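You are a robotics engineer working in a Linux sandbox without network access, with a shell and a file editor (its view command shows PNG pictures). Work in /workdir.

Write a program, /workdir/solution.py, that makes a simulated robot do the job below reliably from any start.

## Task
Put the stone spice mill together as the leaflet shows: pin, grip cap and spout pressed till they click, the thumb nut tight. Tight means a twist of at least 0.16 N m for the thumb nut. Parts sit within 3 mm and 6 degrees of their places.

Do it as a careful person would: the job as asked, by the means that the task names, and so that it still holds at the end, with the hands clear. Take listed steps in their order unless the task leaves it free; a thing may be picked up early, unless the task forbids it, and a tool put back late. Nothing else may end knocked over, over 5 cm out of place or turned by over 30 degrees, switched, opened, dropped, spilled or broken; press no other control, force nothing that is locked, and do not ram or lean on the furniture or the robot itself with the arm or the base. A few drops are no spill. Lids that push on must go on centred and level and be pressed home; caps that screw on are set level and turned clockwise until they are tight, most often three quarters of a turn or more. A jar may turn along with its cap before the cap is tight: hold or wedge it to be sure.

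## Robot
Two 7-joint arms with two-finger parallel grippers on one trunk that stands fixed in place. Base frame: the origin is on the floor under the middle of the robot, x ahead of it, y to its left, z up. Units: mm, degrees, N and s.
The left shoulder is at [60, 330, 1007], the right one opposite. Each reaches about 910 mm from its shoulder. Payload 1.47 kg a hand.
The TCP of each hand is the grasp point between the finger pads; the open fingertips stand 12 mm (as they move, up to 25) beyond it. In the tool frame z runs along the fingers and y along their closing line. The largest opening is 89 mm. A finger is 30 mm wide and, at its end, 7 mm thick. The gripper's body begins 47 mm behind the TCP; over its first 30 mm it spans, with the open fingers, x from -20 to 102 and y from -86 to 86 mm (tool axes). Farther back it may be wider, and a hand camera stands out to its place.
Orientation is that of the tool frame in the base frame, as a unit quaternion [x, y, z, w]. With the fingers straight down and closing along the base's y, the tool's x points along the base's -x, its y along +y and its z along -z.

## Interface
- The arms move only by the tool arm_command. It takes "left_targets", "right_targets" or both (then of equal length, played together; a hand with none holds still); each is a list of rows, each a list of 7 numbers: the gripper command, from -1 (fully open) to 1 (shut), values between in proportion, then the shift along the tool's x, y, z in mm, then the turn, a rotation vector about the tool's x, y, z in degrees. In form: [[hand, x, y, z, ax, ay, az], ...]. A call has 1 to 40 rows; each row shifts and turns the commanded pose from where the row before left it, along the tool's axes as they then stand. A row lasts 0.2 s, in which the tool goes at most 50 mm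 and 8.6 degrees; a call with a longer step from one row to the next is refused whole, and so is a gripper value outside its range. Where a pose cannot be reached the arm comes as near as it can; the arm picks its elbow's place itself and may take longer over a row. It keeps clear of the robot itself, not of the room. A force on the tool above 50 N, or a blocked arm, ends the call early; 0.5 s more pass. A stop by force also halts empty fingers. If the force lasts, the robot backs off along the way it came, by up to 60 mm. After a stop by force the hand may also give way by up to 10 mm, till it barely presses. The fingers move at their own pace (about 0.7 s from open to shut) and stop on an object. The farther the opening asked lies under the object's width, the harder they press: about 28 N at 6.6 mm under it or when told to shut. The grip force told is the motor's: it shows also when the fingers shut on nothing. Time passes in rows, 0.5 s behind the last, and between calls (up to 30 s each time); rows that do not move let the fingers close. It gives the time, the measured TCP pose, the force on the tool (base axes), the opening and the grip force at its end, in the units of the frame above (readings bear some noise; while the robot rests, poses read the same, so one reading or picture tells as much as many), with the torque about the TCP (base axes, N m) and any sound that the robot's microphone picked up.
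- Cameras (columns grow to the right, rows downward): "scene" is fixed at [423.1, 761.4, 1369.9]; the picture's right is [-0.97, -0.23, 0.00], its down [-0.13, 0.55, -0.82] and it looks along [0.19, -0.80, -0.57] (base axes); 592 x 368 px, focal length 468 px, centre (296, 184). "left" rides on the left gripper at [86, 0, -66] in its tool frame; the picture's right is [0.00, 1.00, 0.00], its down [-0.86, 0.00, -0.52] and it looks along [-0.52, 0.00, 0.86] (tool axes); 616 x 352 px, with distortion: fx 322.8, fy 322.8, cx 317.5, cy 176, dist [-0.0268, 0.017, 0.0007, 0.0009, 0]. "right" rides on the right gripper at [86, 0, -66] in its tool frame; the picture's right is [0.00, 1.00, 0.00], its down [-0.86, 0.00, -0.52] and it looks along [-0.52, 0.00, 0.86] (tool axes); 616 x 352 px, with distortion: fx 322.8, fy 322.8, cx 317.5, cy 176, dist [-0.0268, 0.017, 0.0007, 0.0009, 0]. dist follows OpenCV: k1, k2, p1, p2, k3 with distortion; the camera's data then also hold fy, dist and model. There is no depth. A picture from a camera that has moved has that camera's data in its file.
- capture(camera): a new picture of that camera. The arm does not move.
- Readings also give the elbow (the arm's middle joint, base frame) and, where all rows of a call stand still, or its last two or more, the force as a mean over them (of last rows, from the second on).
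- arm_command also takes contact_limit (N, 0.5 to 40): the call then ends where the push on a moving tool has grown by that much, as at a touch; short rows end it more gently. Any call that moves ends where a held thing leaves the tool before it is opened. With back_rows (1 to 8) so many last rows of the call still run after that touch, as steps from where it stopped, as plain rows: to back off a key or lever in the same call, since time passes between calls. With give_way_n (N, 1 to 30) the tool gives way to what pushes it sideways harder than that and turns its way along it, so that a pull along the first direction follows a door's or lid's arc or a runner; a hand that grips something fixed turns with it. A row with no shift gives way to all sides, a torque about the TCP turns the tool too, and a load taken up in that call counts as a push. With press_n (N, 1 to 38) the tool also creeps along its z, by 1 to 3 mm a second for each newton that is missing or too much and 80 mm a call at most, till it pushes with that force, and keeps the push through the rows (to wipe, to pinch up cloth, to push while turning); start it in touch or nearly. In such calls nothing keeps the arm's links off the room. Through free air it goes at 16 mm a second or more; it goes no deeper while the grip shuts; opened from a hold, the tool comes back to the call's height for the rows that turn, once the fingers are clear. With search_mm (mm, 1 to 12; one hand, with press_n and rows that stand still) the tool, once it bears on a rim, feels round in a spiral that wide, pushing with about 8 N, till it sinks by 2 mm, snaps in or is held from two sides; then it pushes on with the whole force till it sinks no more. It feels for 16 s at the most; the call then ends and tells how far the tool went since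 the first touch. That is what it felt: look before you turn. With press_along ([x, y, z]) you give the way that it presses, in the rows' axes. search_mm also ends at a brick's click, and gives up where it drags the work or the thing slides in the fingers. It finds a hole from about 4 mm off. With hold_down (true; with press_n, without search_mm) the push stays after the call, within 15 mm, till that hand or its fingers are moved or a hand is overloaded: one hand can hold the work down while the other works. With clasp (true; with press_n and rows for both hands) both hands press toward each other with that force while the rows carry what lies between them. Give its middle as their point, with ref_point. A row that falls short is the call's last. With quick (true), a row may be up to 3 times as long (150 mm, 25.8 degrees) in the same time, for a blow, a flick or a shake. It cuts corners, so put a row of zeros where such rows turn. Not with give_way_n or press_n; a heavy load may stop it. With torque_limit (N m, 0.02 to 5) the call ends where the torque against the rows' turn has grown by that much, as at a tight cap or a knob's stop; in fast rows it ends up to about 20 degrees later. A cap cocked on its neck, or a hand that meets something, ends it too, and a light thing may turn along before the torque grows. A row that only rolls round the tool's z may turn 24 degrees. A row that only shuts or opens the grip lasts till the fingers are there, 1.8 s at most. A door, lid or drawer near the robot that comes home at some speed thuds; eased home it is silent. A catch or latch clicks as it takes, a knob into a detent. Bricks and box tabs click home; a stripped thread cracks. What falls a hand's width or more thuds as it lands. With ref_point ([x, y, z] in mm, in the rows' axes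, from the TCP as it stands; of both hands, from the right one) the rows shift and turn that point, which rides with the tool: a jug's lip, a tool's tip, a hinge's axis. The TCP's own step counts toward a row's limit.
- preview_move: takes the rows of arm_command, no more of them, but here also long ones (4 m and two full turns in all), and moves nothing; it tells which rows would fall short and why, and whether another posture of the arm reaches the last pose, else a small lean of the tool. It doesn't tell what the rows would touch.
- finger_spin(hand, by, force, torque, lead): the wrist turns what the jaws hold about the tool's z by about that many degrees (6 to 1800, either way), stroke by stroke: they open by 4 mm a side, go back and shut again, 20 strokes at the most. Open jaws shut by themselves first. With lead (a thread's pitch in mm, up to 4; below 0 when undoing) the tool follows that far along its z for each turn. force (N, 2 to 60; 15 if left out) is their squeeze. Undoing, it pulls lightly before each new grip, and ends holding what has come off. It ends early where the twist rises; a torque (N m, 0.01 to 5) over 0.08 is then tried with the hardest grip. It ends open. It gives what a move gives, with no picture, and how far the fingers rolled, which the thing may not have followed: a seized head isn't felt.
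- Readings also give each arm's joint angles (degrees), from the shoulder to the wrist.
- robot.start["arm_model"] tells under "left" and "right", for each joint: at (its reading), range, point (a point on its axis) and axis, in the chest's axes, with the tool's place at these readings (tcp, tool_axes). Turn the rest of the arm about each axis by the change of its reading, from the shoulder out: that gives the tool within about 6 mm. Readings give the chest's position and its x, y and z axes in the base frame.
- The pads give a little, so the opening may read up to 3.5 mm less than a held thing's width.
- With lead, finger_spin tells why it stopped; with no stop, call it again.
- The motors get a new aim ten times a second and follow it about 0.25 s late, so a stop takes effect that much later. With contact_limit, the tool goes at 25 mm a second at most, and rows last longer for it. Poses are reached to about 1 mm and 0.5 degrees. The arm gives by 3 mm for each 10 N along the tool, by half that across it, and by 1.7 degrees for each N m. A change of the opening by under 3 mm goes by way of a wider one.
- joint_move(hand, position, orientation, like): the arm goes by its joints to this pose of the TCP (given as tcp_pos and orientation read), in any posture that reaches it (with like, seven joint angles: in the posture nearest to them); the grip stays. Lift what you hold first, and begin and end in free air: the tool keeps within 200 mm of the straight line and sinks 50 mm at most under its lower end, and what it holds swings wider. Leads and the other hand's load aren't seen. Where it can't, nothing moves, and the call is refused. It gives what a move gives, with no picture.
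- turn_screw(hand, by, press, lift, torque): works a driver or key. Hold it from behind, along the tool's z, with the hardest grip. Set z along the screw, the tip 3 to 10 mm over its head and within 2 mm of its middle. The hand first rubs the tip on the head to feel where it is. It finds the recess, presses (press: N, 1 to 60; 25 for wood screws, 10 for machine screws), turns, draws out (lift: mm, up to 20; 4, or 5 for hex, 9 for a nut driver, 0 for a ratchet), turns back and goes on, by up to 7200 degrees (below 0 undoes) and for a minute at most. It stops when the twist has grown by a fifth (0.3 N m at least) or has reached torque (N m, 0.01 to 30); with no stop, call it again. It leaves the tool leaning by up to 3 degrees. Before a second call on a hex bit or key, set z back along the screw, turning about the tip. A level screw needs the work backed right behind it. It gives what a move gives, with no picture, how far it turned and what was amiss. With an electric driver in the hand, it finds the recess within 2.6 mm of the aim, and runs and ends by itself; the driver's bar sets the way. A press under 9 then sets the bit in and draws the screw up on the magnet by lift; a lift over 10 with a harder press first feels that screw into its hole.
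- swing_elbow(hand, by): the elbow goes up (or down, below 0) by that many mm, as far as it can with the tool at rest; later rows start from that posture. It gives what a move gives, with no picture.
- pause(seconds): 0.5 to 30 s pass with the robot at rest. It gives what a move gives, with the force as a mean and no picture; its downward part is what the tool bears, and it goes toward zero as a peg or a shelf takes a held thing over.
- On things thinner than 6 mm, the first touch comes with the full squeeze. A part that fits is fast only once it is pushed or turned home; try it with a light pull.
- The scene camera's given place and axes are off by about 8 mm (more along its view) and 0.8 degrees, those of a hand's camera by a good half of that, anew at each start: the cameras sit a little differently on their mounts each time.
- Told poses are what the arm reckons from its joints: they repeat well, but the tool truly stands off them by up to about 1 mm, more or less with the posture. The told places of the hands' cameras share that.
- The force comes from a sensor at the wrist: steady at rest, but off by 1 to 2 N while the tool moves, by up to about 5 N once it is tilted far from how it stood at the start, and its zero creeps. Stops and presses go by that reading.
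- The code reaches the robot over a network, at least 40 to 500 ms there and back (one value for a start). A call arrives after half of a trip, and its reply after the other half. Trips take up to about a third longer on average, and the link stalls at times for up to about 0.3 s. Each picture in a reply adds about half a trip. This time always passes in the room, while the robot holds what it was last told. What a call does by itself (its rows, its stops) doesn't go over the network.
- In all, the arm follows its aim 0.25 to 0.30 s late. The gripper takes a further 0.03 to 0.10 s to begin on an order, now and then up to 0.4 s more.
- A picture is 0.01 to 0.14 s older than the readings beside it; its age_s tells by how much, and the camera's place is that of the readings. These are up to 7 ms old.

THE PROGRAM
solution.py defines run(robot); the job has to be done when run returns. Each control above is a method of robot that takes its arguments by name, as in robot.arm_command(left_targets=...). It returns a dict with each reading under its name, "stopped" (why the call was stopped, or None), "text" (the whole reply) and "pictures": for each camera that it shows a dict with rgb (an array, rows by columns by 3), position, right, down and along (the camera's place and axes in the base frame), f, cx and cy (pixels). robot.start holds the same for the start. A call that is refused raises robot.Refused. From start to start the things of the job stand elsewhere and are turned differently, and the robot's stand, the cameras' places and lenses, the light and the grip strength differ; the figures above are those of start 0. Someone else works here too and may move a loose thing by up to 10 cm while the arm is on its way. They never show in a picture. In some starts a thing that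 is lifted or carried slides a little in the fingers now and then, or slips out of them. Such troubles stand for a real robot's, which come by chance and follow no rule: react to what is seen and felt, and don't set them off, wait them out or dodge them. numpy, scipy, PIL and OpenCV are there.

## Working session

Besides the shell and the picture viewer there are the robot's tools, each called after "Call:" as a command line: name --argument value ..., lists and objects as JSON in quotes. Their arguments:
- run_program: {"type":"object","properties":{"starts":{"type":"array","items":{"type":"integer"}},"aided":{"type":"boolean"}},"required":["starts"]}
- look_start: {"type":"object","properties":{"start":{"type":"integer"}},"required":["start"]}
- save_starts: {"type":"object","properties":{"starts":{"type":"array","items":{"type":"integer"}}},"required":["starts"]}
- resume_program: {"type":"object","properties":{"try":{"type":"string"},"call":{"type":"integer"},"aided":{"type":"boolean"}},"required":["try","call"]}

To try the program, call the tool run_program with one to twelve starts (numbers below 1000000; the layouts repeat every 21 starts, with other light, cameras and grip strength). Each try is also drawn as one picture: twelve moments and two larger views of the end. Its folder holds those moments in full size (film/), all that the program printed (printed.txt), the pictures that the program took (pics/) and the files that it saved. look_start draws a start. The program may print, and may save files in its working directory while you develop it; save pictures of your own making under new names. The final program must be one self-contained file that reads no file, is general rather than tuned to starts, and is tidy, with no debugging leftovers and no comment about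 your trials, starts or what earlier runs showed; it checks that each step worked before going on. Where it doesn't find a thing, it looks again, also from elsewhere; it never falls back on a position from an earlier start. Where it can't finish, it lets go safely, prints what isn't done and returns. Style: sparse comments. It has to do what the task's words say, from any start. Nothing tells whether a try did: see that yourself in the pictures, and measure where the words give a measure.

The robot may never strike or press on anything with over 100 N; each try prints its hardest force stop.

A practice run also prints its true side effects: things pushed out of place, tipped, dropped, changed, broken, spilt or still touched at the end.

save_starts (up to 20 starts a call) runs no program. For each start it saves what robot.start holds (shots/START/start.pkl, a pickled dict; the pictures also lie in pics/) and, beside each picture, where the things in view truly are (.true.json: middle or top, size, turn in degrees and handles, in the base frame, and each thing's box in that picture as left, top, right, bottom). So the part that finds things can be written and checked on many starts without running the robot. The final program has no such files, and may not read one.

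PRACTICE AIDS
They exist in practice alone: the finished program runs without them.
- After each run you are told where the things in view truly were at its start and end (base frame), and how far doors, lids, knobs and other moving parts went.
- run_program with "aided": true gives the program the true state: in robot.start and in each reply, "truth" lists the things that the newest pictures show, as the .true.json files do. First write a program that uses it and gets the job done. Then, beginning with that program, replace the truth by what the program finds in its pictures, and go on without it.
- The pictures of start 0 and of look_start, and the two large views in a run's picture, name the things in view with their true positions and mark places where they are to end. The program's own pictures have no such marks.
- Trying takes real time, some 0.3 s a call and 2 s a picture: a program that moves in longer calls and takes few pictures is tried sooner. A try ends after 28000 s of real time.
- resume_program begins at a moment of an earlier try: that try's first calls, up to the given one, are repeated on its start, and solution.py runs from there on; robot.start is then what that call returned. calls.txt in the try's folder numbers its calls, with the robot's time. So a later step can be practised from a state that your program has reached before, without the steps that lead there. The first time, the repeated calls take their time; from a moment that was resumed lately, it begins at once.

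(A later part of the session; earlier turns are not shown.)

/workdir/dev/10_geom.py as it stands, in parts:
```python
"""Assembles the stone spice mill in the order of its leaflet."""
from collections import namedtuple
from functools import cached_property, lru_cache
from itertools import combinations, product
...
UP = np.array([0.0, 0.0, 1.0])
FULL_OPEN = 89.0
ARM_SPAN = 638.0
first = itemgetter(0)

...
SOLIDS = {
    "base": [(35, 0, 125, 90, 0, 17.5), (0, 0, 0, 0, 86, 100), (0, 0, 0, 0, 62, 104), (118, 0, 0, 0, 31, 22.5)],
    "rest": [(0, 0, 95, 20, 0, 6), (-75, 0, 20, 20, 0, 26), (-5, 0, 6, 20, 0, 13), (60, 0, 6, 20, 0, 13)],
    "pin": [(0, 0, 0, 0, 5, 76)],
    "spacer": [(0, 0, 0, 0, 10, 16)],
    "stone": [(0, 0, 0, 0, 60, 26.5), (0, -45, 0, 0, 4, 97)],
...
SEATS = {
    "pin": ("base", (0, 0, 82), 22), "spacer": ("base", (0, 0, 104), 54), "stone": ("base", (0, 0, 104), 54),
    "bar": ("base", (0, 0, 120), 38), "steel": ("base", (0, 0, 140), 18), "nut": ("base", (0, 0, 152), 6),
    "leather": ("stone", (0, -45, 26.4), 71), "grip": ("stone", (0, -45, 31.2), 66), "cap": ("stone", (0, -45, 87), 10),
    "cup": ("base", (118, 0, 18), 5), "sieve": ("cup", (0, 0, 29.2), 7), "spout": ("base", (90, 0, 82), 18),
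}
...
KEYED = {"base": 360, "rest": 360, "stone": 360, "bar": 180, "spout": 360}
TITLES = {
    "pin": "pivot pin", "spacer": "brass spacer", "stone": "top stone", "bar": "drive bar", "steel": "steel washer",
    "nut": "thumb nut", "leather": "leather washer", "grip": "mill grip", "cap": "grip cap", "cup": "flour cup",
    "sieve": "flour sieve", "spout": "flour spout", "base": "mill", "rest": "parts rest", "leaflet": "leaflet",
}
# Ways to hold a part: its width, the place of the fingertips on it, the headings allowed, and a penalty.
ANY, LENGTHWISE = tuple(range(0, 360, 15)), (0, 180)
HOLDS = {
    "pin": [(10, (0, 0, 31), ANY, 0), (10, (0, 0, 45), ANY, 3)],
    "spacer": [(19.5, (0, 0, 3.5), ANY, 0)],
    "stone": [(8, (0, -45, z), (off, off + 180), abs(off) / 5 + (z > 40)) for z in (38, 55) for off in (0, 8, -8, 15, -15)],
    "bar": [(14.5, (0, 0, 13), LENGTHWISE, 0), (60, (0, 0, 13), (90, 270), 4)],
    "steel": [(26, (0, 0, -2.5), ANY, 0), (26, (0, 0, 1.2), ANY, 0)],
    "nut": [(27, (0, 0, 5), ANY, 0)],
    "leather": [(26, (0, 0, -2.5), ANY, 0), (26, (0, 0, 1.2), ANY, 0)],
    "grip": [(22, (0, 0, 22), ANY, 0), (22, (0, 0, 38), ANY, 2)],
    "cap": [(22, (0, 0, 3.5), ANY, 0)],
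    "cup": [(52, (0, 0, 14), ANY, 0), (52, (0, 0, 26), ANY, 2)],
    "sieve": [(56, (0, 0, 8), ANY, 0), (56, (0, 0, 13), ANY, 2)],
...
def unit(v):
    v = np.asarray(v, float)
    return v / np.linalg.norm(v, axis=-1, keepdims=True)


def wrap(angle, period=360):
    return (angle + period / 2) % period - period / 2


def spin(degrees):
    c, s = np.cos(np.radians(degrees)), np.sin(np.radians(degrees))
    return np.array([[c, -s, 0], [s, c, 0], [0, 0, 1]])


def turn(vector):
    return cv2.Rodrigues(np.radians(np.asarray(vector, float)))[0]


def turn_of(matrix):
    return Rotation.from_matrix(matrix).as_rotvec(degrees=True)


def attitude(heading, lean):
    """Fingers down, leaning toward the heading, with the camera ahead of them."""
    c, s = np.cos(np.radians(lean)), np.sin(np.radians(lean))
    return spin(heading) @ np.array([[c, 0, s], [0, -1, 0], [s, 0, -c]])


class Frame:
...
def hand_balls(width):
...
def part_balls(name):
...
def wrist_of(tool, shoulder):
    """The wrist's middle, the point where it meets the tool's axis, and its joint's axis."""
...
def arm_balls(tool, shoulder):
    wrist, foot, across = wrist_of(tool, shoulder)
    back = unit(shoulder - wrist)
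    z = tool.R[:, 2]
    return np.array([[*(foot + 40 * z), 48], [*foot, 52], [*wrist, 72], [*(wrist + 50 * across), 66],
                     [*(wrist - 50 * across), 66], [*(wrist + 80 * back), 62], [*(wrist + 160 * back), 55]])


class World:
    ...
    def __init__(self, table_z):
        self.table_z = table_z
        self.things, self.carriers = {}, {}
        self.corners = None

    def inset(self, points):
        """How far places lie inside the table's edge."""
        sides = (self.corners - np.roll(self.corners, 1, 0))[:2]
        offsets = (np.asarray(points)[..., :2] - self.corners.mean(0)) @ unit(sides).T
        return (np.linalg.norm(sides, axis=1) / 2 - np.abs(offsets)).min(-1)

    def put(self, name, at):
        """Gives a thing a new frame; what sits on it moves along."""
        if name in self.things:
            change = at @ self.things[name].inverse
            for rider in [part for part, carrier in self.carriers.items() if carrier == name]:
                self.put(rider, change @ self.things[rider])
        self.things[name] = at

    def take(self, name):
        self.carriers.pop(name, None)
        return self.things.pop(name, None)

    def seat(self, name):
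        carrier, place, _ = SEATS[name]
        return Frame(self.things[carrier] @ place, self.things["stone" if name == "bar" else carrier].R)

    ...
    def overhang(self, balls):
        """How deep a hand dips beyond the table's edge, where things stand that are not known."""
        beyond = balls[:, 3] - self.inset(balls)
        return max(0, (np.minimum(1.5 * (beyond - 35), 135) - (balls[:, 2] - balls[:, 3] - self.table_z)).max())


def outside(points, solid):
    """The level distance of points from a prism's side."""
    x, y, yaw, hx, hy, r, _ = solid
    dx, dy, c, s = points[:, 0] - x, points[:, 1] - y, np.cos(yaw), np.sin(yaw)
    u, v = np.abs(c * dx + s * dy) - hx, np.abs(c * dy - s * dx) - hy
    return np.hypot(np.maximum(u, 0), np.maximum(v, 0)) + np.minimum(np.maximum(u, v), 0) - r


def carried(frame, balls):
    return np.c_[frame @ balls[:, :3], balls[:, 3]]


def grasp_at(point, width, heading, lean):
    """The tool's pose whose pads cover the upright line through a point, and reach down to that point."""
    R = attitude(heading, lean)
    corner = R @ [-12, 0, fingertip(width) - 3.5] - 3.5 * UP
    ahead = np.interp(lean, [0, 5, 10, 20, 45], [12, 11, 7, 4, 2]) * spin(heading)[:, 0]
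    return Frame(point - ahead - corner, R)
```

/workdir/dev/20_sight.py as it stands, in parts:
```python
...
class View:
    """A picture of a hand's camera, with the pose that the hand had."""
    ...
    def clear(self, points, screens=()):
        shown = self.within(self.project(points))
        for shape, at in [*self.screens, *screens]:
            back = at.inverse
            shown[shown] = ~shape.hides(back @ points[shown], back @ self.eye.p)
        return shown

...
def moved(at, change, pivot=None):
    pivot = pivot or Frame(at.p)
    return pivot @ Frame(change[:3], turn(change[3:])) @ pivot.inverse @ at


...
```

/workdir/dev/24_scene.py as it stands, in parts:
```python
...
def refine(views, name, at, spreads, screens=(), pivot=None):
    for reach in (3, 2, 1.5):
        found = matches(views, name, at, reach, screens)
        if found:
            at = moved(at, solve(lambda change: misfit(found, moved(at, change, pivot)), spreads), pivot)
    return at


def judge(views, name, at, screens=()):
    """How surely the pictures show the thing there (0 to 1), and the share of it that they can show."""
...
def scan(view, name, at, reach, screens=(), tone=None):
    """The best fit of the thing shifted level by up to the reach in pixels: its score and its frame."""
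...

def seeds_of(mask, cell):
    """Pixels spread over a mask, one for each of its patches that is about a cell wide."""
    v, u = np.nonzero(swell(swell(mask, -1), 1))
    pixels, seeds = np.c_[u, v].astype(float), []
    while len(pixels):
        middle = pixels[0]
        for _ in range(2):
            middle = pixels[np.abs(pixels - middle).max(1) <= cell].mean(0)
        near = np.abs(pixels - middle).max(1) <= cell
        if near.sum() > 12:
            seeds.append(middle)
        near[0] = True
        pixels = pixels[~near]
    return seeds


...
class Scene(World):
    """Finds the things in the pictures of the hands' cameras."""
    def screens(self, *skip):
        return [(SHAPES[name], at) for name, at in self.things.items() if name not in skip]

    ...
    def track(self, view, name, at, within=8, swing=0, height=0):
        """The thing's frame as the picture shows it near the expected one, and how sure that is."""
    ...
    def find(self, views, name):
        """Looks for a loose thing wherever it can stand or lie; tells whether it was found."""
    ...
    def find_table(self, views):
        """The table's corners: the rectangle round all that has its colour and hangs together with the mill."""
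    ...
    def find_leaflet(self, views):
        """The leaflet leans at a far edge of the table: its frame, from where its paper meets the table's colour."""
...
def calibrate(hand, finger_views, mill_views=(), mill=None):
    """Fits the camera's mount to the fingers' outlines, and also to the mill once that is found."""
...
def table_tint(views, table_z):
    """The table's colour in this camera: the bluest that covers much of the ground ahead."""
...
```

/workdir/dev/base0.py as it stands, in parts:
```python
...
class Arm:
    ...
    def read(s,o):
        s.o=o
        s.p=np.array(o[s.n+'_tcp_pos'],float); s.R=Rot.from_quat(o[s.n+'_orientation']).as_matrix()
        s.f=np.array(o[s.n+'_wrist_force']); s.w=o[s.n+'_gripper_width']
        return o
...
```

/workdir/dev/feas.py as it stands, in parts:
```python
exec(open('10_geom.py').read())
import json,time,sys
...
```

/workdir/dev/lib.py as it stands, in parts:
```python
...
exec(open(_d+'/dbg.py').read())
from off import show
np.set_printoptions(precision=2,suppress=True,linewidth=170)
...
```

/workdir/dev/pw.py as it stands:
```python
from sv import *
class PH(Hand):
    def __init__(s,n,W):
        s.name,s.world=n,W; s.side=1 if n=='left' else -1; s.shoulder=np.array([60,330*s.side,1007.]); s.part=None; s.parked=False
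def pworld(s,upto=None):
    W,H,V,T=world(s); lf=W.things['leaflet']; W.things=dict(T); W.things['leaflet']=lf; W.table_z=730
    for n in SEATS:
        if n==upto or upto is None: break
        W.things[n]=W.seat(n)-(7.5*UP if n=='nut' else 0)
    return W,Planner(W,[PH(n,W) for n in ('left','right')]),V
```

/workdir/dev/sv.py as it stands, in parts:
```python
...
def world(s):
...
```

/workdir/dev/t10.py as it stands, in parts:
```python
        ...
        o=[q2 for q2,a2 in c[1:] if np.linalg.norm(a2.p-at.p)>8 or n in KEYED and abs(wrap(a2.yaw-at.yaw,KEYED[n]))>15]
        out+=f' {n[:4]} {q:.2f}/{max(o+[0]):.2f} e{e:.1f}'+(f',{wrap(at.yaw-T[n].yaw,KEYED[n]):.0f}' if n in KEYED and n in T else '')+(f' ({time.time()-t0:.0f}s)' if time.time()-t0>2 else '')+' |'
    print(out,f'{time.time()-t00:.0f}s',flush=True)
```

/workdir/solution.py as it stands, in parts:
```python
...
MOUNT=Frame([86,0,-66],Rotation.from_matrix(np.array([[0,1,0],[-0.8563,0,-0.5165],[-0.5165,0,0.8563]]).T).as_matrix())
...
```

```bash
cd /workdir/dev; export OMP_NUM_THREADS=1; cat > 30_hand.py <<'E'


class Trouble(Exception):
    """A step did not work out as planned."""


class Hand:
    def __init__(self, robot, name, world):
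        self.robot, self.name, self.world = robot, name, world
        self.side = 1 if name == "left" else -1
        start = robot.start
        self.shoulder = np.add(start["chest position"], start["arm_model"][name]["point"][0])
        self.asked, self.parked, self.clicked = FULL_OPEN, False, False
        self.part = self.hold = self.span = self.table_tint = None
        self.mount = MOUNT
        self.note(start)
        self.aim = self.tool

    def note(self, reply):
        place, orientation, self.force, self.torque, self.joints = (
            np.array(reply[f"{self.name}_{key}"], float) for key in ("tcp_pos", "orientation", "wrist_force", "torque", "joint angles"))
        self.tool = Frame(place, Rotation.from_quat(orientation).as_matrix())
        self.width, self.stopped = float(reply[f"{self.name}_gripper_width"]), reply.get("stopped")
        self.clicked |= bool(re.search("heard:.*(snap|click)", reply.get("text", "")))
        NOTE(self, reply)

    def look(self):
        reply = self.robot.capture(camera=self.name)
        SAVE(self, reply)
        return View(reply["pictures"][self.name], self)

    def radial(self, p):
        return np.degrees(np.arctan2(p[1] - self.shoulder[1], p[0] - self.shoulder[0]))

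    def bearing(self, tool):
        return wrap(tool.heading - self.radial(tool.p))

    def stretch(self, tool):
        return np.linalg.norm(wrist_of(tool, self.shoulder)[0] - self.shoulder)

    def balls(self, tool, width, load=False):
        balls = [carried(tool, hand_balls(round(min(width, FULL_OPEN)))), arm_balls(tool, self.shoulder)]
        if load and self.part:
            balls.append(carried(tool @ self.hold, part_balls(self.part)))
        return np.vstack(balls)

    def strain(self, tool, solids, width, rise):
        """How awkward a pose is that is reached from straight above; infinite where it cannot be had."""
        bearing, stretch = abs(self.bearing(tool)), max(self.stretch(tool), self.stretch(tool + rise * UP))
        if bearing > 130 or not 250 < stretch < FULL_SPAN:
            return np.inf
        balls = self.balls(tool, width)
        gap = self.world.gap(balls, solids)
        if gap < 1:
            return np.inf
        across = max(0, -self.side * tool.p[1] - 60) / 25
        return (2.5 * max(0, 5 - gap) + self.world.overhang(balls) / 8 + (bearing / 70) ** 2 + across
                + max(0, stretch - 600) / 15 + max(0, stretch - EASY_SPAN) + self.parked / 2)

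    def line(self, a, b, step=30, swing=7):
        """Poses from a to b; the wrist rolls the way round that its last joint allows."""
        bearing = self.bearing(a)
        if a is self.aim:
            bearing = self.side * self.joints[6] + wrap(bearing - self.side * self.joints[6])
        begin, end = self.radial(a.p) + bearing, self.radial(b.p) + self.bearing(b)
        if abs(wrap(end - begin)) < 10:
            end = begin + wrap(end - begin)
        start = spin(-begin) @ a.R
        lean = turn_of(start.T @ spin(-end) @ b.R)
        angle = abs(end - begin) + np.linalg.norm(lean)
        count = int(max(1, np.ceil(np.linalg.norm(b.p - a.p) / step), np.ceil(angle / swing)))
        return [Frame(a.p + (b.p - a.p) * t, spin(begin + (end - begin) * t) @ start @ turn(lean * t))
                for t in np.arange(1, count + 1) / count]

    def send(self, steps, **options):
        """Plays steps of the tool; tells whether they were stopped. Raises Trouble when the held part is gone."""
        rows = [[float(np.clip(1 - 2 * self.asked / FULL_OPEN, -1, 1)), *map(float, step)] for step in steps]
        for i in range(0, len(rows), 40):
            self.note(self.robot.arm_command(**{f"{self.name}_targets": rows[i:i + 40]}, **options))
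            TRACE(self, rows[i:i + 40], options)
            if self.stopped:
                break
        if self.stopped or "press_n" in options or self.miss(self.aim) > 3:
            self.aim = self.tool
        if self.part and self.width < self.span - 4.5:
            name, self.part = self.part, None
            self.world.last_seen[name] = self.tool.p
            raise Trouble(f"the {TITLES[name]} slipped out of the fingers")
        return bool(self.stopped)

    def follow(self, poses, wait=0, rest=0, **options):
        steps, most = [], 3 if options.get("quick") else 1
        for pose in poses:
            shift, swing = self.aim.R.T @ (pose.p - self.aim.p), turn_of(self.aim.R.T @ pose.R)
            count = int(max(1, np.ceil(np.linalg.norm(shift) / 45 / most), np.ceil(np.linalg.norm(swing) / 8.4 / most)))
            steps += [[*turn(swing * k / count).T @ shift / count, *swing / count] for k in range(count)]
            self.aim = pose
        return self.send([STILL] * wait + steps + [STILL] * rest, **options)

    def move(self, goal, step=15, **options):
        return self.follow(self.line(self.aim, goal, step), **options)

    def descend(self, goal, careful=(0,), limit=5):
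        """Goes over the goal and straight down to it, slowly near the careful heights; tells whether it touched."""
        height = self.aim.p[2] - goal.p[2]
        poses = self.line(self.aim, goal + height * UP, 4, 2)
        while height > 0:
            height = max(0, height - (1.5 if any(-3 < height - h < 7 for h in careful) else 4.5))
            poses.append(goal + height * UP)
        return self.follow(poses, contact_limit=limit)

    def press(self, force, poses=(), **options):
        return self.follow(poses, rest=5, press_n=force, press_along=(self.tool.R.T @ -UP).tolist(), **options)

    def rise(self, height, step=12):
        self.move(self.within_reach(self.aim + height * UP, FULL_SPAN), step, rest=2)

    def miss(self, goal):
        return np.linalg.norm(goal.p - self.tool.p) + np.linalg.norm(turn_of(goal.R.T @ self.tool.R))

    def open_to(self, width, rows=2):
        self.asked = width
        self.send([STILL] * rows)

    def within_reach(self, tool, span=EASY_SPAN):
        for _ in range(4):
            excess = self.stretch(tool) - span
            if excess <= 0:
                break
            tool = tool + (excess + 1) * unit((self.shoulder - tool.p) * [1, 1, 0])
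        return tool

    def ways(self, goal):
        """Ways up, across and down to the goal, the lowest first."""
        here, low = self.aim, max(self.aim.p[2], goal.p[2])
        if np.linalg.norm((goal.p - here.p)[:2]) > 50:
            low = max(low, self.world.table_z + (70 if self.part else 140))
        else:
            yield [here, goal]
        for height, back in [*product((0, 25, 50, 80, 120, 170, 230), [0]), *product((60, 150, 260), [120])]:
            up = [Frame([*t.p[:2], low + height], t.R) for t in (here, goal)]
            inward = [t + back * unit((self.shoulder - t.p) * [1, 1, 0]) for t in up if back]
            yield [here, up[0], *inward, up[1], goal]

    def path(self, stops, step, swing):
        span = max(EASY_SPAN, self.stretch(stops[0]), self.stretch(stops[-1]))
        return [self.within_reach(t, span + 0.5) for a, b in zip(stops, stops[1:]) if np.any(a.p != b.p) or b is stops[-1]
                for t in self.line(a, b, step, swing)]

    def route(self, goal):
        solids, width, best = self.world.solids(), max(self.width, self.asked), (-3, None)
        ends = [(t.p[:2], min(4, self.world.gap(self.balls(t, width, True), solids)) - 1) for t in (self.aim, goal)]
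        for stops in self.ways(goal):
            slack = 0
            for t in self.path(stops, 12, 5):
                need = min(18, *[gap + 0.2 * np.linalg.norm(t.p[:2] - p) for p, gap in ends])
                slack = min(slack, self.world.gap(self.balls(t, width, True), solids) - need)
                if slack <= best[0]:
                    break
            best = max(best, (slack, stops), key=first)
            if slack >= 0:
                break
        if best[1] is None:
            raise Trouble(f"the {self.name} hand has no free way")
        return best[1]

    def travel(self, goal):
        self.parked, step = False, 25 if self.part else 40
        poses = self.path(self.route(goal), step, 7)
        poses[-1:] = self.line(poses[-2] if len(poses) > 1 else self.aim, goal, step / 3, 3)
        if self.follow(poses, rest=2):
            raise Trouble(f"the {self.name} hand was stopped on its way")
        if self.miss(goal) > 3:
            self.move(goal, rest=2)
        if self.miss(goal) > 8:
            raise Trouble(f"the {self.name} hand fell short")

    def park(self):
        if not self.parked:
            self.travel(Frame([350, self.side * 400, self.world.table_z + 300], attitude(0, 10)))
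            self.parked = True
E
python3 - <<'E'
s=open('10_geom.py').read()
s=s.replace("from collections import namedtuple\n","import re\nfrom collections import namedtuple\n")
s=s.replace("ARM_SPAN = 638.0\n","EASY_SPAN, FULL_SPAN = 638.0, 645.0\nSTILL = [0.0] * 6\n")
s=s.replace("self.things, self.carriers = {}, {}","self.things, self.carriers, self.last_seen = {}, {}, {}")
s=s.replace('''        self.carriers.pop(name, None)
        return self.things.pop(name, None)''','''        self.carriers.pop(name, None)
        self.last_seen[name] = self.things.pop(name).p''')
s=s.replace("(26, (0, 0, 1.2), ANY, 0)","(26, (0, 0, 1.2), ANY, 8)")
s=s.replace('''ANY, LENGTHWISE = tuple(range(0, 360, 15)), (0, 180)''','''ANY, LENGTHWISE = None, (0, 180)''')
s=s.replace('''"cup": [(52, (0, 0, 14), ANY, 0), (52, (0, 0, 26), ANY, 2)]''','''"cup": [(52, (0, 0, 14), ANY, 0), (52, (0, 0, 22), ANY, 1), (52, (0, 0, 28), ANY, 4)]''')
s=s.replace('''"grip": [(22, (0, 0, 22), ANY, 0), (22, (0, 0, 38), ANY, 2)]''','''"grip": [(22, (0, 0, 22), ANY, 0), (22, (0, 0, 42), ANY, 3)]''')
open('10_geom.py','w').write(s)

s=open('24_scene.py').read()
s=s.replace('''def seeds_of(''','''def plumb(view, name, at, heights, screens):
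    """The thing moved up or down to where it fits the picture best, and how sure that is."""
    _, height = max((scan(view, name, at + h * UP, 1, screens)[0] - abs(h) / 300, h) for h in heights)
    found = refine([view], name, at + height * UP, [0.1, 0.1, 2, 0, 0, name in KEYED], screens)
    return found, judge([view], name, found, screens)[0]


def seeds_of(''')
open('24_scene.py','w').write(s)
E
cat > 40_plan.py <<'E'


Grasp = namedtuple("Grasp", "cost hand width point tool key")
Landing = namedtuple("Landing", "cost place")
DROPS = {"steel": (0, 4, 8, 12), "leather": (0, 4, 8, 12, 18)}
ROOM_TO_GRASP, ROOM_TO_RELEASE = 14, 9


def leaning(lean):
    return ((lean - 14) / 12) ** 2


class Planner:
    """Chooses the hand and its poses so that a part is taken and set down within reach and clear of all else."""

    def __init__(self, scene, hands):
        self.scene, self.hands, self.fine = scene, hands, False

    def leans(self):
        return range(0, 49, 3 if self.fine else 7)

    def headings(self):
        return range(0, 360, 5 if self.fine else 15)

    def rise(self, name, at):
        """How far a part has to be raised there to be in free air."""
        seated = np.linalg.norm((self.scene.seat(name).p - at.p) * [1, 1, 0.1]) < 8
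        return 22 + (SEATS[name][2] if seated else 15 * (name == "pin"))

    def grasps(self, name, at, holds=None):
        solids, rise, found = self.scene.solids(), self.rise(name, at), []
        for hand, (index, (width, point, headings, penalty)), lean in product(self.hands, enumerate(holds or HOLDS[name]), self.leans()):
            for heading in headings or self.headings():
                tool = grasp_at(at @ point, width, at.yaw + heading, lean)
                cost = hand.strain(tool, solids, width + ROOM_TO_GRASP, rise) + penalty + leaning(lean)
                if cost < np.inf:
                    found.append(Grasp(cost, hand, width, point, tool, (hand.name, index, lean, heading * (name in KEYED))))
        return sorted(found, key=first)

    def landing(self, name, hand, hold, width, goal):
        """The best frame in which the hand lets go of the part at its goal."""
        solids, rise, best = self.scene.solids([name]), self.rise(name, goal), Landing(np.inf, None)
        for drop in DROPS.get(name, (0,)):
            if drop / 2 > best.cost:
                break
            yaws = range(0, 360, KEYED[name]) if name in KEYED else self.headings()
            places = [Frame(goal.p + drop * UP, goal.R @ spin(yaw)) for yaw in yaws]
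            costs = [hand.strain(at @ hold.inverse, solids, width + ROOM_TO_RELEASE, rise - drop) + drop / 2 for at in places]
            best = min(best, *map(Landing, costs, places), key=first)
        return best

    def transfer(self, name, goal, grasps=None):
        """The cost of the best direct way to take the part to the goal, and its grasp."""
        at, best, known = self.scene.things[name], (np.inf, None), {}
        for grasp in self.grasps(name, at) if grasps is None else grasps:
            if grasp.cost >= best[0]:
                break
            if grasp.key not in known:
                known[grasp.key] = self.landing(name, grasp.hand, grasp.tool.inverse @ at, grasp.width, goal).cost
            best = min(best, (grasp.cost + known[grasp.key], grasp), key=first)
        return best

    def free_spots(self, name, near):
        """Places on the table with room round the part, the roomiest and nearest first."""
        scene, (_, _, length, width, radius, _) = self.scene, SOLIDS[name][0]
        radius += np.hypot(length, width)
        axes = [np.arange(a, b, 10) for a, b in zip(scene.corners.min(0), scene.corners.max(0))]
        grid = np.stack(np.meshgrid(*axes, scene.table_z), -1).reshape(-1, 3)
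        room = np.min([outside(grid, solid) for solid in scene.solids([name])] + [scene.inset(grid) + 5], 0) - radius
        far = np.min([np.linalg.norm((grid - hand.shoulder)[:, :2], axis=1) for hand in self.hands], 0)
        cost = np.linalg.norm(grid - near, axis=1) / 25 + np.maximum(0, far - 620) / 4 - np.minimum(room, 55)
        spots = []
        for index in np.argsort(cost):
            if room[index] > 12 and far[index] > 380 and all(np.linalg.norm(grid[index] - other) > 70 for other in spots):
                spots.append(grid[index])
        return spots

    def onward(self, name, at, goal):
        """What the direct way to the goal would cost if the part stood in that frame."""
        before, self.scene.things[name] = self.scene.things[name], at
        cost = self.transfer(name, goal)[0]
        self.scene.things[name] = before
        return cost

    def relay(self, name, goal):
        """The cheapest way by a stop on the table: its cost, the first grasp and the stop."""
        at, best = self.scene.things[name], (np.inf, None, None)
        grasps = self.grasps(name, at)
        for spot in self.free_spots(name, (at.p + goal.p) / 2)[:7 if grasps else 0]:
            for yaw in range(0, KEYED.get(name, 1), 30):
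                stop = Frame(spot, spin(yaw))
                cost, grasp = self.transfer(name, stop, grasps)
                if cost < best[0]:
                    best = min(best, (cost + min(80, self.onward(name, stop, goal)) + 8, grasp, stop), key=first)
            if best[0] < 35:
                break
        return best

    def choose(self, name, goal):
        """The grasp for the part's next move, and the stop on the table if it needs one."""
        best = np.inf, None, None
        for self.fine in (False, True):
            best = min(best, (*self.transfer(name, goal), None), key=first)
            if best[0] > 25:
                best = min(best, self.relay(name, goal), key=first)
            if best[0] < 45:
                break
        LOG("plan", name, round(best[0], 1), best[1] and (best[1].key, round(best[1].hand.bearing(best[1].tool))), best[2] and best[2].p)
        if best[1] is None:
            raise Trouble(f"no hand can take the {TITLES[name]} to its place")
        return best[1:]

    def strokes(self, point):
        """The hand, lean and headings for the longest clockwise stroke on the nut."""
        solids, best = self.scene.solids(["nut"]), (np.inf,)
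        for hand, lean in product(self.hands, range(0, 31, 6)):
            headings = hand.radial(point) + np.arange(130, -131, -5)
            strains = np.array([hand.strain(grasp_at(point, 27, h, lean), solids, 27 + ROOM_TO_RELEASE, 25) for h in headings])
            for a, b in combinations(range(len(headings)), 2):
                best = min(best, (strains[a:b + 1].max() + lean / 10 + 500 / (b - a), hand, lean, headings[a], headings[b]), key=first)
        if best[0] == np.inf:
            raise Trouble("no hand can turn the thumb nut")
        return best[1:]
E
cat > 50_job.py <<'E'


LOOSE = ("stone", "rest", "cup", "sieve", "spout", "bar", "grip", "cap", "nut", "spacer", "pin", "steel", "leather")
CLICKS = {"pin": (0, 0, 76), "cap": (0, 0, 19), "spout": (-8, 0, 3)}
FAINT = {"pin": 0.1, "steel": 0.15}
TABLE_GUESS, NUT_TRAVEL, NUT_PITCH = 730.0, 7.5, 1.25


class Job:
    def __init__(self, robot):
        self.robot, self.scene = robot, Scene(TABLE_GUESS)
        self.hands = [Hand(robot, name, self.scene) for name in ("left", "right")]
        self.planner = Planner(self.scene, self.hands)
        self.placed, self.done = set(), []

    def use(self, hand):
        for other in self.hands:
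            if other is not hand:
                other.park()
        return hand

    def survey(self):
        scene, seen, fingers = self.scene, {}, {}
        for hand in self.hands:
            seen[hand] = []
            for x, y in ((400, 200), (600, 220), (780, 180)):
                hand.move(Frame([x, hand.side * y, 1050], attitude(0, 31)), step=40, rest=3)
                seen[hand].append(hand.look())
                if x == 600:
                    fingers[hand] = seen[hand][-1:]
                    for width in (45, 8):
                        hand.open_to(width, 6)
                        fingers[hand].append(hand.look())
                    hand.asked = FULL_OPEN
            hand.park()
            calibrate(hand, fingers[hand])
            hand.table_tint = table_tint(seen[hand], scene.table_z)
        views = sum(seen.values(), [])
        sure, mill = scene.find_mill([seen[hand][k] for k in (1, 2, 0) for hand in self.hands])
        if sure < 0.3:
            raise Trouble("the mill is not in sight")
        scene.table_z = np.mean([calibrate(hand, fingers[hand], seen[hand], mill).p[2] for hand in self.hands]) + 0.4
        scene.put("base", refine(views, "base", Frame([*mill.p[:2], scene.table_z], mill.R), [2, 2, 0, 0, 0, 2]))
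        scene.find_table(views)
        sure, leaflet = scene.find_leaflet(views)
        if sure > 0.6:
            scene.put("leaflet", leaflet)
        for name in [name for name in LOOSE if not scene.find(views, name)]:
            self.search(name)
        LOG("survey", round(scene.table_z, 1), ERR(scene))

    def search(self, name):
        """Looks for a thing from above, first where it was last seen, then over the whole table."""
        scene, views = self.scene, []
        centre = np.append(scene.corners.mean(0), scene.table_z)
        near = scene.last_seen.get(name, centre)
        spots = [centre + 0.6 * (np.append(p, scene.table_z) - centre)
                 for p in (*scene.corners, *(scene.corners + np.roll(scene.corners, 1, 0)) / 2)]
        for spot, shift in [(near, -60), (near, 60)] + [(p, 0) for p in sorted(spots, key=lambda p: np.linalg.norm(p - near))]:
            hand = min(self.hands, key=lambda hand: np.linalg.norm(spot - hand.shoulder) + 80 * hand.parked)
            heading = hand.radial(spot)
            place = spot + spin(heading) @ [-70, shift, 0]
            self.use(hand).asked = FULL_OPEN
            hand.travel(hand.within_reach(Frame([*place[:2], scene.table_z + 300], attitude(heading, 31))))
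            views.append(hand.look())
            if scene.find(views[-3:], name):
                return
        raise Trouble(f"the {TITLES[name]} is not in sight")

    def follow_mill(self, view):
        """Measures the mill and what is on it anew; tells whether it is still about where it was."""
        scene, before = self.scene, self.scene.things["base"]
        found, sure = scene.track(view, "base", before, within=10, height=0.5)
        LOG(" mill", (found.p - before.p).round(1), round(wrap(found.yaw - before.yaw), 1), round(sure, 2))
        if sure < 0.4:
            return False
        scene.put("base", found)
        return True

    def follow_others(self, view, skip):
        for name in LOOSE:
            if name in self.scene.things and name not in self.placed and name != skip and not self.scene.carriers.get(name):
                sure, share = judge([view], name, self.scene.things[name], self.scene.screens(name))
                if share > 0.8 and sure < 0.2 and self.scene.track(view, name, self.scene.things[name])[1] < 0.25:
                    LOG(" lost sight of", name)
                    self.scene.find([view], name)

    def pick(self, name, grasp):
        scene, hand, at = self.scene, self.use(grasp.hand), self.scene.things[name]
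        hold, hand.asked = grasp.tool.inverse @ at, grasp.width + ROOM_TO_GRASP
        rise = self.planner.rise(name, at)
        hand.travel(hand.within_reach(grasp.tool + max(rise, SOLIDS[name][-1][5] - grasp.point[2] + 15) * UP, FULL_SPAN))
        view = hand.look()
        found, sure = scene.track(view, name, at, swing=6 * (name in KEYED))
        LOG(" pick", name, (found.p - at.p).round(1), round(wrap(found.yaw - at.yaw), 1), round(sure, 2), OFF(name, found))
        if sure < FAINT.get(name, 0.3):
            if not scene.find([view], name):
                scene.take(name)
            raise Trouble(f"the {TITLES[name]} is no longer where it was")
        scene.put(name, found)
        self.follow_others(view, name)
        tool = found @ hold.inverse
        if scene.gap(hand.balls(tool, hand.asked), scene.solids()) < -0.5:
            raise Trouble(f"the way to the {TITLES[name]} is blocked")
        hand.descend(tool - 2.5 * (0 < grasp.point[2] < 2) * UP)
        if hand.tool.p[2] > tool.p[2] + 2.5:
            raise Trouble(f"the fingers met something beside the {TITLES[name]}")
        hand.open_to(0, 3)
        LOG(" shut", hand.width, (hand.tool.p - tool.p).round(1), hand.force)
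        if not -4.5 < hand.width - grasp.width < 3:
            scene.take(name)
            raise Trouble(f"the fingers missed the {TITLES[name]}")
        hand.part, hand.span, hand.hold = name, hand.width, centred(hand.tool.inverse @ found, hold, grasp.point)
        scene.take(name)
        hand.rise(rise, 8)

    def hover(self, hand, goal_now):
        """Brings the held part over its goal, as the picture there shows both; gives the frame to let go in."""
        scene, name = self.scene, hand.part
        for _ in range(4):
            goal = goal_now()
            place = self.planner.landing(name, hand, hand.hold, hand.span + 1.5, goal).place
            if place is None:
                raise Trouble(f"the {TITLES[name]} cannot be set down as it is held")
            above = Frame(goal.p + self.planner.rise(name, goal) * UP, place.R)
            hand.travel(above @ hand.hold.inverse)
            view, held = hand.look(), hand.tool @ hand.hold
            slid, sure = plumb(view, name, held, np.arange(-24, 13, 1.5), ())
            LOG(" held", name, (slid.p - held.p).round(1), round(sure, 2), OFF(name, held))
            if abs(slid.p[2] - held.p[2]) > 2 and sure > FAINT.get(name, 0.3):
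                hand.hold = hand.tool.inverse @ refine([view], name, slid, [0.5, 0.5, 2, 0.5, 0.5, name in KEYED])
                continue
            view.screens.append((SHAPES[name], held))
            if goal.p[2] > scene.table_z + 10 and not self.follow_seat(view, name):
                self.find_mill(hand)
                continue
            place = goal_now() @ goal.inverse @ place
            if np.linalg.norm((place.p - held.p)[:2]) < 6:
                return place
        raise Trouble(f"the place for the {TITLES[name]} could not be measured")

    def follow_seat(self, view, name):
        if not self.follow_mill(view):
            return False
        carrier = "stone" if name == "bar" else SEATS[name][0]
        if carrier != "base":
            before = self.scene.things[carrier]
            found, sure = self.scene.track(view, carrier, before, within=2, swing=3 * (carrier in KEYED))
            LOG(" on", carrier, (found.p - before.p).round(1), round(wrap(found.yaw - before.yaw), 1), round(sure, 2),
                (self.scene.things["base"].inverse @ found).p.round(1))
            if sure > 0.3:
                self.scene.put(carrier, found)
        return True

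    def find_mill(self, hand):
        scene = self.scene
        for back in (90, 160):
            heading = hand.radial(scene.things["base"].p)
            place = scene.things["base"].p - back * spin(heading)[:, 0] + 330 * UP
            R = spin(heading - hand.tool.heading) @ hand.tool.R if hand.part else attitude(heading, 31)
            hand.travel(hand.within_reach(Frame(place, R)))
            sure, mill = scene.find_mill([hand.look()])
            LOG(" mill found", round(sure, 2), mill and mill.p.round(1))
            if sure > 0.3:
                return scene.put("base", mill)
        raise Trouble("the mill is not in sight")

    def release(self, hand, at, rise):
        name, hand.part = hand.part, None
        hand.asked = hand.span + 1.5 + ROOM_TO_RELEASE
        self.scene.put(name, at)
        hand.move(hand.within_reach(hand.aim + rise * UP, FULL_SPAN), 12, wait=2, rest=2)

    def set_aside(self, hand, stop):
        name, place = hand.part, self.hover(hand, lambda: stop)
        drop = place.p[2] - stop.p[2]
        hand.descend(place @ hand.hold.inverse - (0 if drop else 3) * UP, (3,))
        self.release(hand, Frame(stop.p, place.R), SOLIDS[name][-1][5] + 15)

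    def insert(self, hand):
        """Lowers the held part onto its seat and lets it go there."""
        scene, name = self.scene, hand.part
        depth = SEATS[name][2]
        for _ in range(3):
            place = self.hover(hand, lambda: scene.seat(name))
            drop, hand.clicked = place.p[2] - scene.seat(name).p[2], False
            goal, beyond = place @ hand.hold.inverse, 0 if drop > 1 else 2.5
            short = lambda: hand.tool.p[2] - goal.p[2]
            hand.descend(goal - beyond * UP, (beyond, depth - drop + beyond))
            LOG(" down", name, (hand.tool.p - goal.p).round(1), hand.force, hand.clicked)
            for _ in range(2):
                if short() < (5 if name == "cap" else 2.5) or hand.clicked:
                    break
                if name == "bar" and short() < 13:
                    hand.press(4, [moved(hand.aim, [0, 0, 0, 0, 0, a], Frame(place.p)) for a in (1, 2, 3, 2, 1, 0, -1, -2, -3, -2, -1, 0)])
                else:
                    hand.press(8, search_mm=3)
                LOG(" felt", (hand.tool.p - goal.p).round(1), hand.force, hand.clicked)
            for force in (12, 18) if name in CLICKS and short() < 5 else ():
                if not hand.clicked:
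                    hand.press(force)
                    LOG(" pressed", force, (hand.tool.p - goal.p).round(1), hand.force, hand.clicked)
            if hand.clicked or short() < (5 if name in CLICKS else 2.5):
                break
            hand.rise(depth + 22 - short())
        else:
            raise Trouble(f"the {TITLES[name]} does not go on")
        if name == "stone":
            self.centre_stone(hand)
        at = Frame([*(hand.tool @ hand.hold).p[:2], place.p[2] - drop], place.R) if name in ("stone", "cup") else place - drop * UP
        self.release(hand, at, depth + 25)
        scene.carriers[name] = "stone" if name == "bar" else SEATS[name][0]
        self.placed.add(name)
        if hand.clicked and name in CLICKS:
            self.done.append(name)
        self.inspect(hand, name)

    def centre_stone(self, hand):
        """Nudges the stone, still held, until its eye is centred on the pin as the drive bar needs it."""
        scene = self.scene
        for _ in range(5):
            view, held = hand.look(), hand.tool @ hand.hold
            scene.put("stone", Frame([*held.p[:2], scene.seat("stone").p[2]], spin(held.yaw)))
            self.follow_mill(view)
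            found, sure = scene.track(view, "stone", scene.things["stone"], within=3)
            scene.take("stone")
            seat = scene.seat("stone")
            error = (seat.inverse @ found).p * [1, 1, 0]
            LOG(" centre", error.round(2), round(wrap(found.yaw - seat.yaw), 1), round(sure, 2), (found.p - held.p).round(1))
            if sure < 0.3:
                return
            hand.hold = hand.tool.inverse @ found
            if abs(error[0]) < 0.9 and abs(error[1]) < 0.45:
                return
            goal = hand.tool - seat.R @ error
            hand.follow([hand.aim + 3 * UP, goal + 3 * UP, goal + 3 * UP, goal + UP, goal], rest=1)

    def inspect(self, hand, name):
        view, at = hand.look(), self.scene.things[name]
        self.follow_mill(view)
        at = self.scene.things[name]
        found, sure = plumb(view, name, at, np.arange(-3, SEATS[name][2] + 4, 1.5), self.scene.screens(name))
        LOG(" placed", name, (found.p - at.p).round(1), round(sure, 2), OFF(name, at))

    def poke(self, name):
        """Presses a part home with the shut fingertips."""
        scene = self.scene
        point, solids = scene.things[name] @ CLICKS[name], scene.solids([name])
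        poses = [(hand, grasp_at(point, 0, heading, lean), lean) for hand in self.hands for lean in (4, 8, 12, 18, 24)
                 for heading in (scene.things[name].yaw + np.arange(0, 360, 180 if name == "spout" else 15))]
        cost, hand, tool = min(((hand.strain(tool + (name == "spout") * 17 * UP, solids, 0, 30) + lean / 3, hand, tool) for hand, tool, lean in poses), key=first)
        if cost == np.inf:
            raise Trouble(f"no hand can press on the {TITLES[name]}")
        self.use(hand).asked = 0
        hand.travel(tool + 40 * UP)
        before = scene.things[name]
        if not self.follow_seat(hand.look(), name):
            return self.find_mill(hand)
        tool, hand.clicked = scene.things[name] @ before.inverse @ tool, False
        hand.descend(tool - 2 * UP, (4,))
        for force in (15, 28):
            if not hand.clicked:
                hand.press(force)
                LOG(" poked", force, (hand.tool.p - tool.p).round(1), hand.force, hand.clicked)
        hand.rise(40)
        if not hand.clicked:
            raise Trouble(f"the {TITLES[name]} did not click")
        self.done.append(name)

    def screw(self):
        scene = self.scene
        point = lambda: scene.seat("nut").p + (5 - 0.0) * UP
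        hand, lean, start, end = self.planner.strokes(point())
        LOG("strokes", hand.name, lean, round(start), round(end))
        pose = lambda heading, sunk=0: grasp_at(point() - sunk * UP, 27, heading, lean)
        self.use(hand).asked = 27 + ROOM_TO_RELEASE
        hand.travel(pose(start) + 25 * UP)
        if not self.follow_mill(hand.look()):
            return self.find_mill(hand)
        hand.descend(pose(start))
        turned = 0
        while turned < 4000:
            hand.asked = 22.5
            headings = np.linspace(start, end, int((start - end) / 8) + 2)
            stopped = hand.follow([pose(h, (start - h) * NUT_PITCH / 360) for h in headings], wait=2, torque_limit=0.15)
            turned += (start - hand.tool.heading + 20) % 360 - 20
            LOG(" stroke", round(turned), stopped, hand.width, hand.force, hand.torque)
            if stopped:
                hand.asked = 0
                for _ in range(3):
                    here = hand.tool.heading
                    stopped = hand.follow([moved(hand.tool, [0, 0, 0, 0, 0, -a], Frame(point())) for a in np.arange(1, 25, 1)], wait=2, torque_limit=0.22)
                    LOG(" tighten", stopped, round(wrap(here - hand.tool.heading), 1), hand.width, hand.force, hand.torque)
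                if stopped:
                    break
            hand.asked = 27 + ROOM_TO_RELEASE
            here = start - ((start - hand.tool.heading + 20) % 360 - 20)
            hand.follow([pose(h) for h in np.linspace(here, start, int((start - here) / 20) + 2)], wait=2, rest=1, quick=True)
        hand.asked = 27 + ROOM_TO_RELEASE
        hand.move(hand.aim + 35 * UP, wait=2, rest=2)
        scene.put("nut", scene.seat("nut") - NUT_TRAVEL * UP)
        self.inspect(hand, "nut")
        self.done.append("nut")

    def advance(self, name):
        """Does the next thing that the part still needs."""
        if name in self.placed:
            if name in CLICKS:
                self.poke(name)
            elif name == "nut":
                self.screw()
            else:
                self.done.append(name)
        elif name not in self.scene.things:
            self.search(name)
        else:
            grasp, stop = self.planner.choose(name, self.scene.seat(name))
            self.pick(name, grasp)
            if stop:
                self.set_aside(grasp.hand, stop)
            else:
                self.insert(grasp.hand)

    def recover(self):
        """Empties the hands safely and lifts them clear."""
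        for hand in self.hands:
            if hand.parked:
                continue
            if not hand.part and hand.asked < hand.width:
                hand.open_to(min(hand.width + ROOM_TO_RELEASE, FULL_OPEN))
            hand.rise(np.clip(self.scene.table_z + 260 - hand.tool.p[2], 0, 90))
            for spot in self.planner.free_spots(hand.part, hand.tool.p)[:6] if hand.part else ():
                for yaw in range(0, KEYED.get(hand.part, 1), 30):
                    stop = Frame(spot, spin((hand.tool @ hand.hold).yaw + yaw))
                    if hand.part and self.planner.landing(hand.part, hand, hand.hold, hand.span + 1.5, stop).cost < 25:
                        self.set_aside(hand, stop)

    def assemble(self):
        for name in SEATS:
            troubles, shaken = 0, False
            for _ in range(25):
                try:
                    if shaken:
                        self.recover()
                        shaken = False
                    if name in self.done:
                        break
                    self.advance(name)
                except (Trouble, self.robot.Refused) as trouble:
                    print(f"{TITLES[name]}: {trouble}")
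                    LOG("TROUBLE", name, trouble)
                    troubles, shaken = troubles + 1, True
                    if troubles > 7:
                        break
            if name not in self.done:
                raise Trouble(f"the {TITLES[name]} could not be fitted")


def run(robot):
    job = Job(robot)
    try:
        job.survey()
        job.assemble()
    except (Trouble, robot.Refused) as trouble:
        print(f"Stopped: {trouble}.")
    for step in (job.recover, *(hand.park for hand in job.hands)):
        with suppress(Trouble, robot.Refused):
            step()
    left = [TITLES[name] for name in SEATS if name not in job.done]
    print(f"Not done: {', '.join(left)}." if left else "The mill is assembled.")
E
python3 - <<'E'
s=open('10_geom.py').read()
s=s.replace("from functools import","from contextlib import suppress\nfrom functools import")
s+='''

def centred(hold, planned, point):
    """A part's frame in the tool once the pads have squared it and pushed it to their middle."""
    R = turn(np.degrees(np.cross(hold.R @ planned.R[1], [0, 1, 0]))) @ hold.R
    return Frame((hold @ point) * [1, 0, 1] - R @ point, R)
'''
s=s.replace('''        return Frame(self.things[carrier] @ place, self.things["stone" if name == "bar" else carrier].R)''','''        return Frame(self.things[carrier] @ place, self.things["stone" if name == "bar" else carrier].R)''')
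open('10_geom.py','w').write(s)
E
cat > dbg.py <<'E'

import pickle as _pk, time as _tm
_N=[0]; _C=[0]; _TR={}; _T=[0.0]; _ON=[True]
def NOTE(h,r): h.reply=r; _T[0]=r['time_s']
def TRACE(h, rows, opt):
    r=h.reply; _C[0]+=1
    extra=[l[:110] for l in r['text'].split('\n') if not l.startswith(('time_s','left_','right_','chest','left joints','right joints'))]
    opt={k:v for k,v in opt.items() if k!='press_along'}
    with open('trace.txt','a') as f:
        f.write(f"#{_C[0]} {r['time_s']:.1f} {h.name[0]} n{len(rows)} {opt} p{np.round(h.tool.p,1)} hd{h.tool.heading:.0f} ln{180-h.tool.tilt:.0f} miss{h.miss(h.aim):.1f} F{h.force} T{h.torque} w{h.width} g{r[h.name+'_grip_force']} q{h.joints.round().astype(int).tolist()} {extra}\n")
def LOG(*a):
    if not _ON[0]: return
    with open('trace.txt','a') as f: print('##',*a,file=f)
    with open('log.txt','a') as f: print(f'{_T[0]:.0f}s #{_C[0]} p{_N[0]-1}',*a,file=f)
NAMES={'spice mill base':'base','top millstone':'stone','brass spacer':'spacer','drive bar':'bar','steel washer':'steel','leather washer':'leather','mill grip':'grip','flour cup':'cup','flour sieve':'sieve','pivot pin':'pin','thumb nut':'nut','grip cap':'cap','flour spout':'spout','parts rest':'rest','spice mill leaflet':'leaflet'}
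def from_truth(T):
    out={}
    for t in T:
        n=NAMES.get(t['name'])
        if n:
            f=Frame([*t['centre'][:2],t['foot_top_z'][0]],spin(t['yaw']))
            if n=='base': f=f@Frame([-35,0,0])
            f.true_tilt=t.get('tilt'); out[n]=f
    return out
def OFF(name,at):
    t=_TR.get(name)
    return '' if t is None else f'true{(t.p-at.p).round(1)}'+(f' yaw{wrap(t.yaw-at.yaw,KEYED[name]):.1f}' if name in KEYED else '')+(f' tilt{t.true_tilt}' if t.true_tilt else '')
def ERR(W): return {n:round(float(np.linalg.norm(_TR[n].p-a.p)),1) for n,a in W.things.items() if n in _TR and n!='leaflet'}
def SAVE(h,o):
    _C[0]+=1; _TR.update(from_truth(o.get('truth') or []))
    o=dict(o); o['mount']=(h.mount.p,h.mount.R); o['tint']=h.table_tint; W=h.world
    o['world']=({k:(f.p,f.R) for k,f in W.things.items()},W.corners,W.table_z,dict(W.carriers)); o['held']=h.part and (h.part,h.hold.p,h.hold.R)
    P=dict(o['pictures'][h.name]); P['png']=cv2.imencode('.png',P.pop('rgb'))[1]; o['pictures']={h.name:P}
    o['last']={k:v for k,v in h.reply.items() if k not in('pictures','truth')}
    _pk.dump(o,open(f'p{_N[0]:03d}.pkl','wb')); _N[0]+=1
E
cat > build.sh <<'E'
#!/bin/bash
cd /workdir/dev; cat [0-9][0-9]_*.py dbg.py $1 > ../solution.py; python3 -m py_compile ../solution.py && python3 -m pyflakes ../solution.py 2>/dev/null | head
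E
chmod +x build.sh; ./build.sh
sed -i "s/^from off import show/from off import show\n_ON[0]=False/" lib.py
cat > t13.py <<'E'
from pw import *
for s in sys.argv[1:]:
    W,P,V=pworld(s); out=f'{s}: '; t00=time.time()
    def LOG(*a):
        global out; out+=' '.join(map(str,a[1:])).replace("'",'').replace(' None','')
    for n in SEATS:
        t0=time.time()
        try:
            for k in range(3):
                g,st=P.choose(n,W.seat(n))
                if st is None: break
                W.things[n]=st; out+=' THEN '
        except Trouble as e: out+=' FAIL'
        out+=f' ({time.time()-t0:.0f}s)'*(time.time()-t0>3)+' | '
        W.things[n]=W.seat(n)
        if n=='nut': h,l,a,b=P.strokes(W.seat(n).p+5*UP); out+=f'strokes {h.name[0]} L{l} {a-b:.0f} | '; W.things[n]=W.seat(n)-7.5*UP
    print(out,f'{time.time()-t00:.0f}s',flush=True)
E
(python3 t13.py 0 1 4 8 > /tmp/a.txt 2>&1 &  python3 t13.py 10 13 3 15 > /tmp/b.txt 2>&1; wait); cat /tmp/a.txt /tmp/b.txt
```

```text
0:  |  |  |  |  |  | strokes l L0 110 |  |  |  |  |  |  |  6s
1:  |  |  |  THEN  |  |  | strokes r L18 95 |  |  |  |  |  |  |  9s
4:  |  |  THEN  (3s) |  |  |  | strokes l L24 80 |  |  |  |  |  |  THEN  (5s) |  15s
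8:  |  |  |  |  |  | strokes l L30 135 |  |  |  |  THEN  (73s) |  THEN  |  |  80s
10:  |  FAIL |  |  |  |  | strokes l L6 105 |  |  |  |  |  |  |  8s
13:  |  |  FAIL |  |  |  | strokes l L30 130 |  |  |  |  |  |  |  7s
3:  |  |  |  |  |  | strokes l L18 95 |  |  |  |  |  |  |  9s
15:  |  |  |  |  |  | strokes l L0 110 |  |  |  |  |  |  |  9s
```

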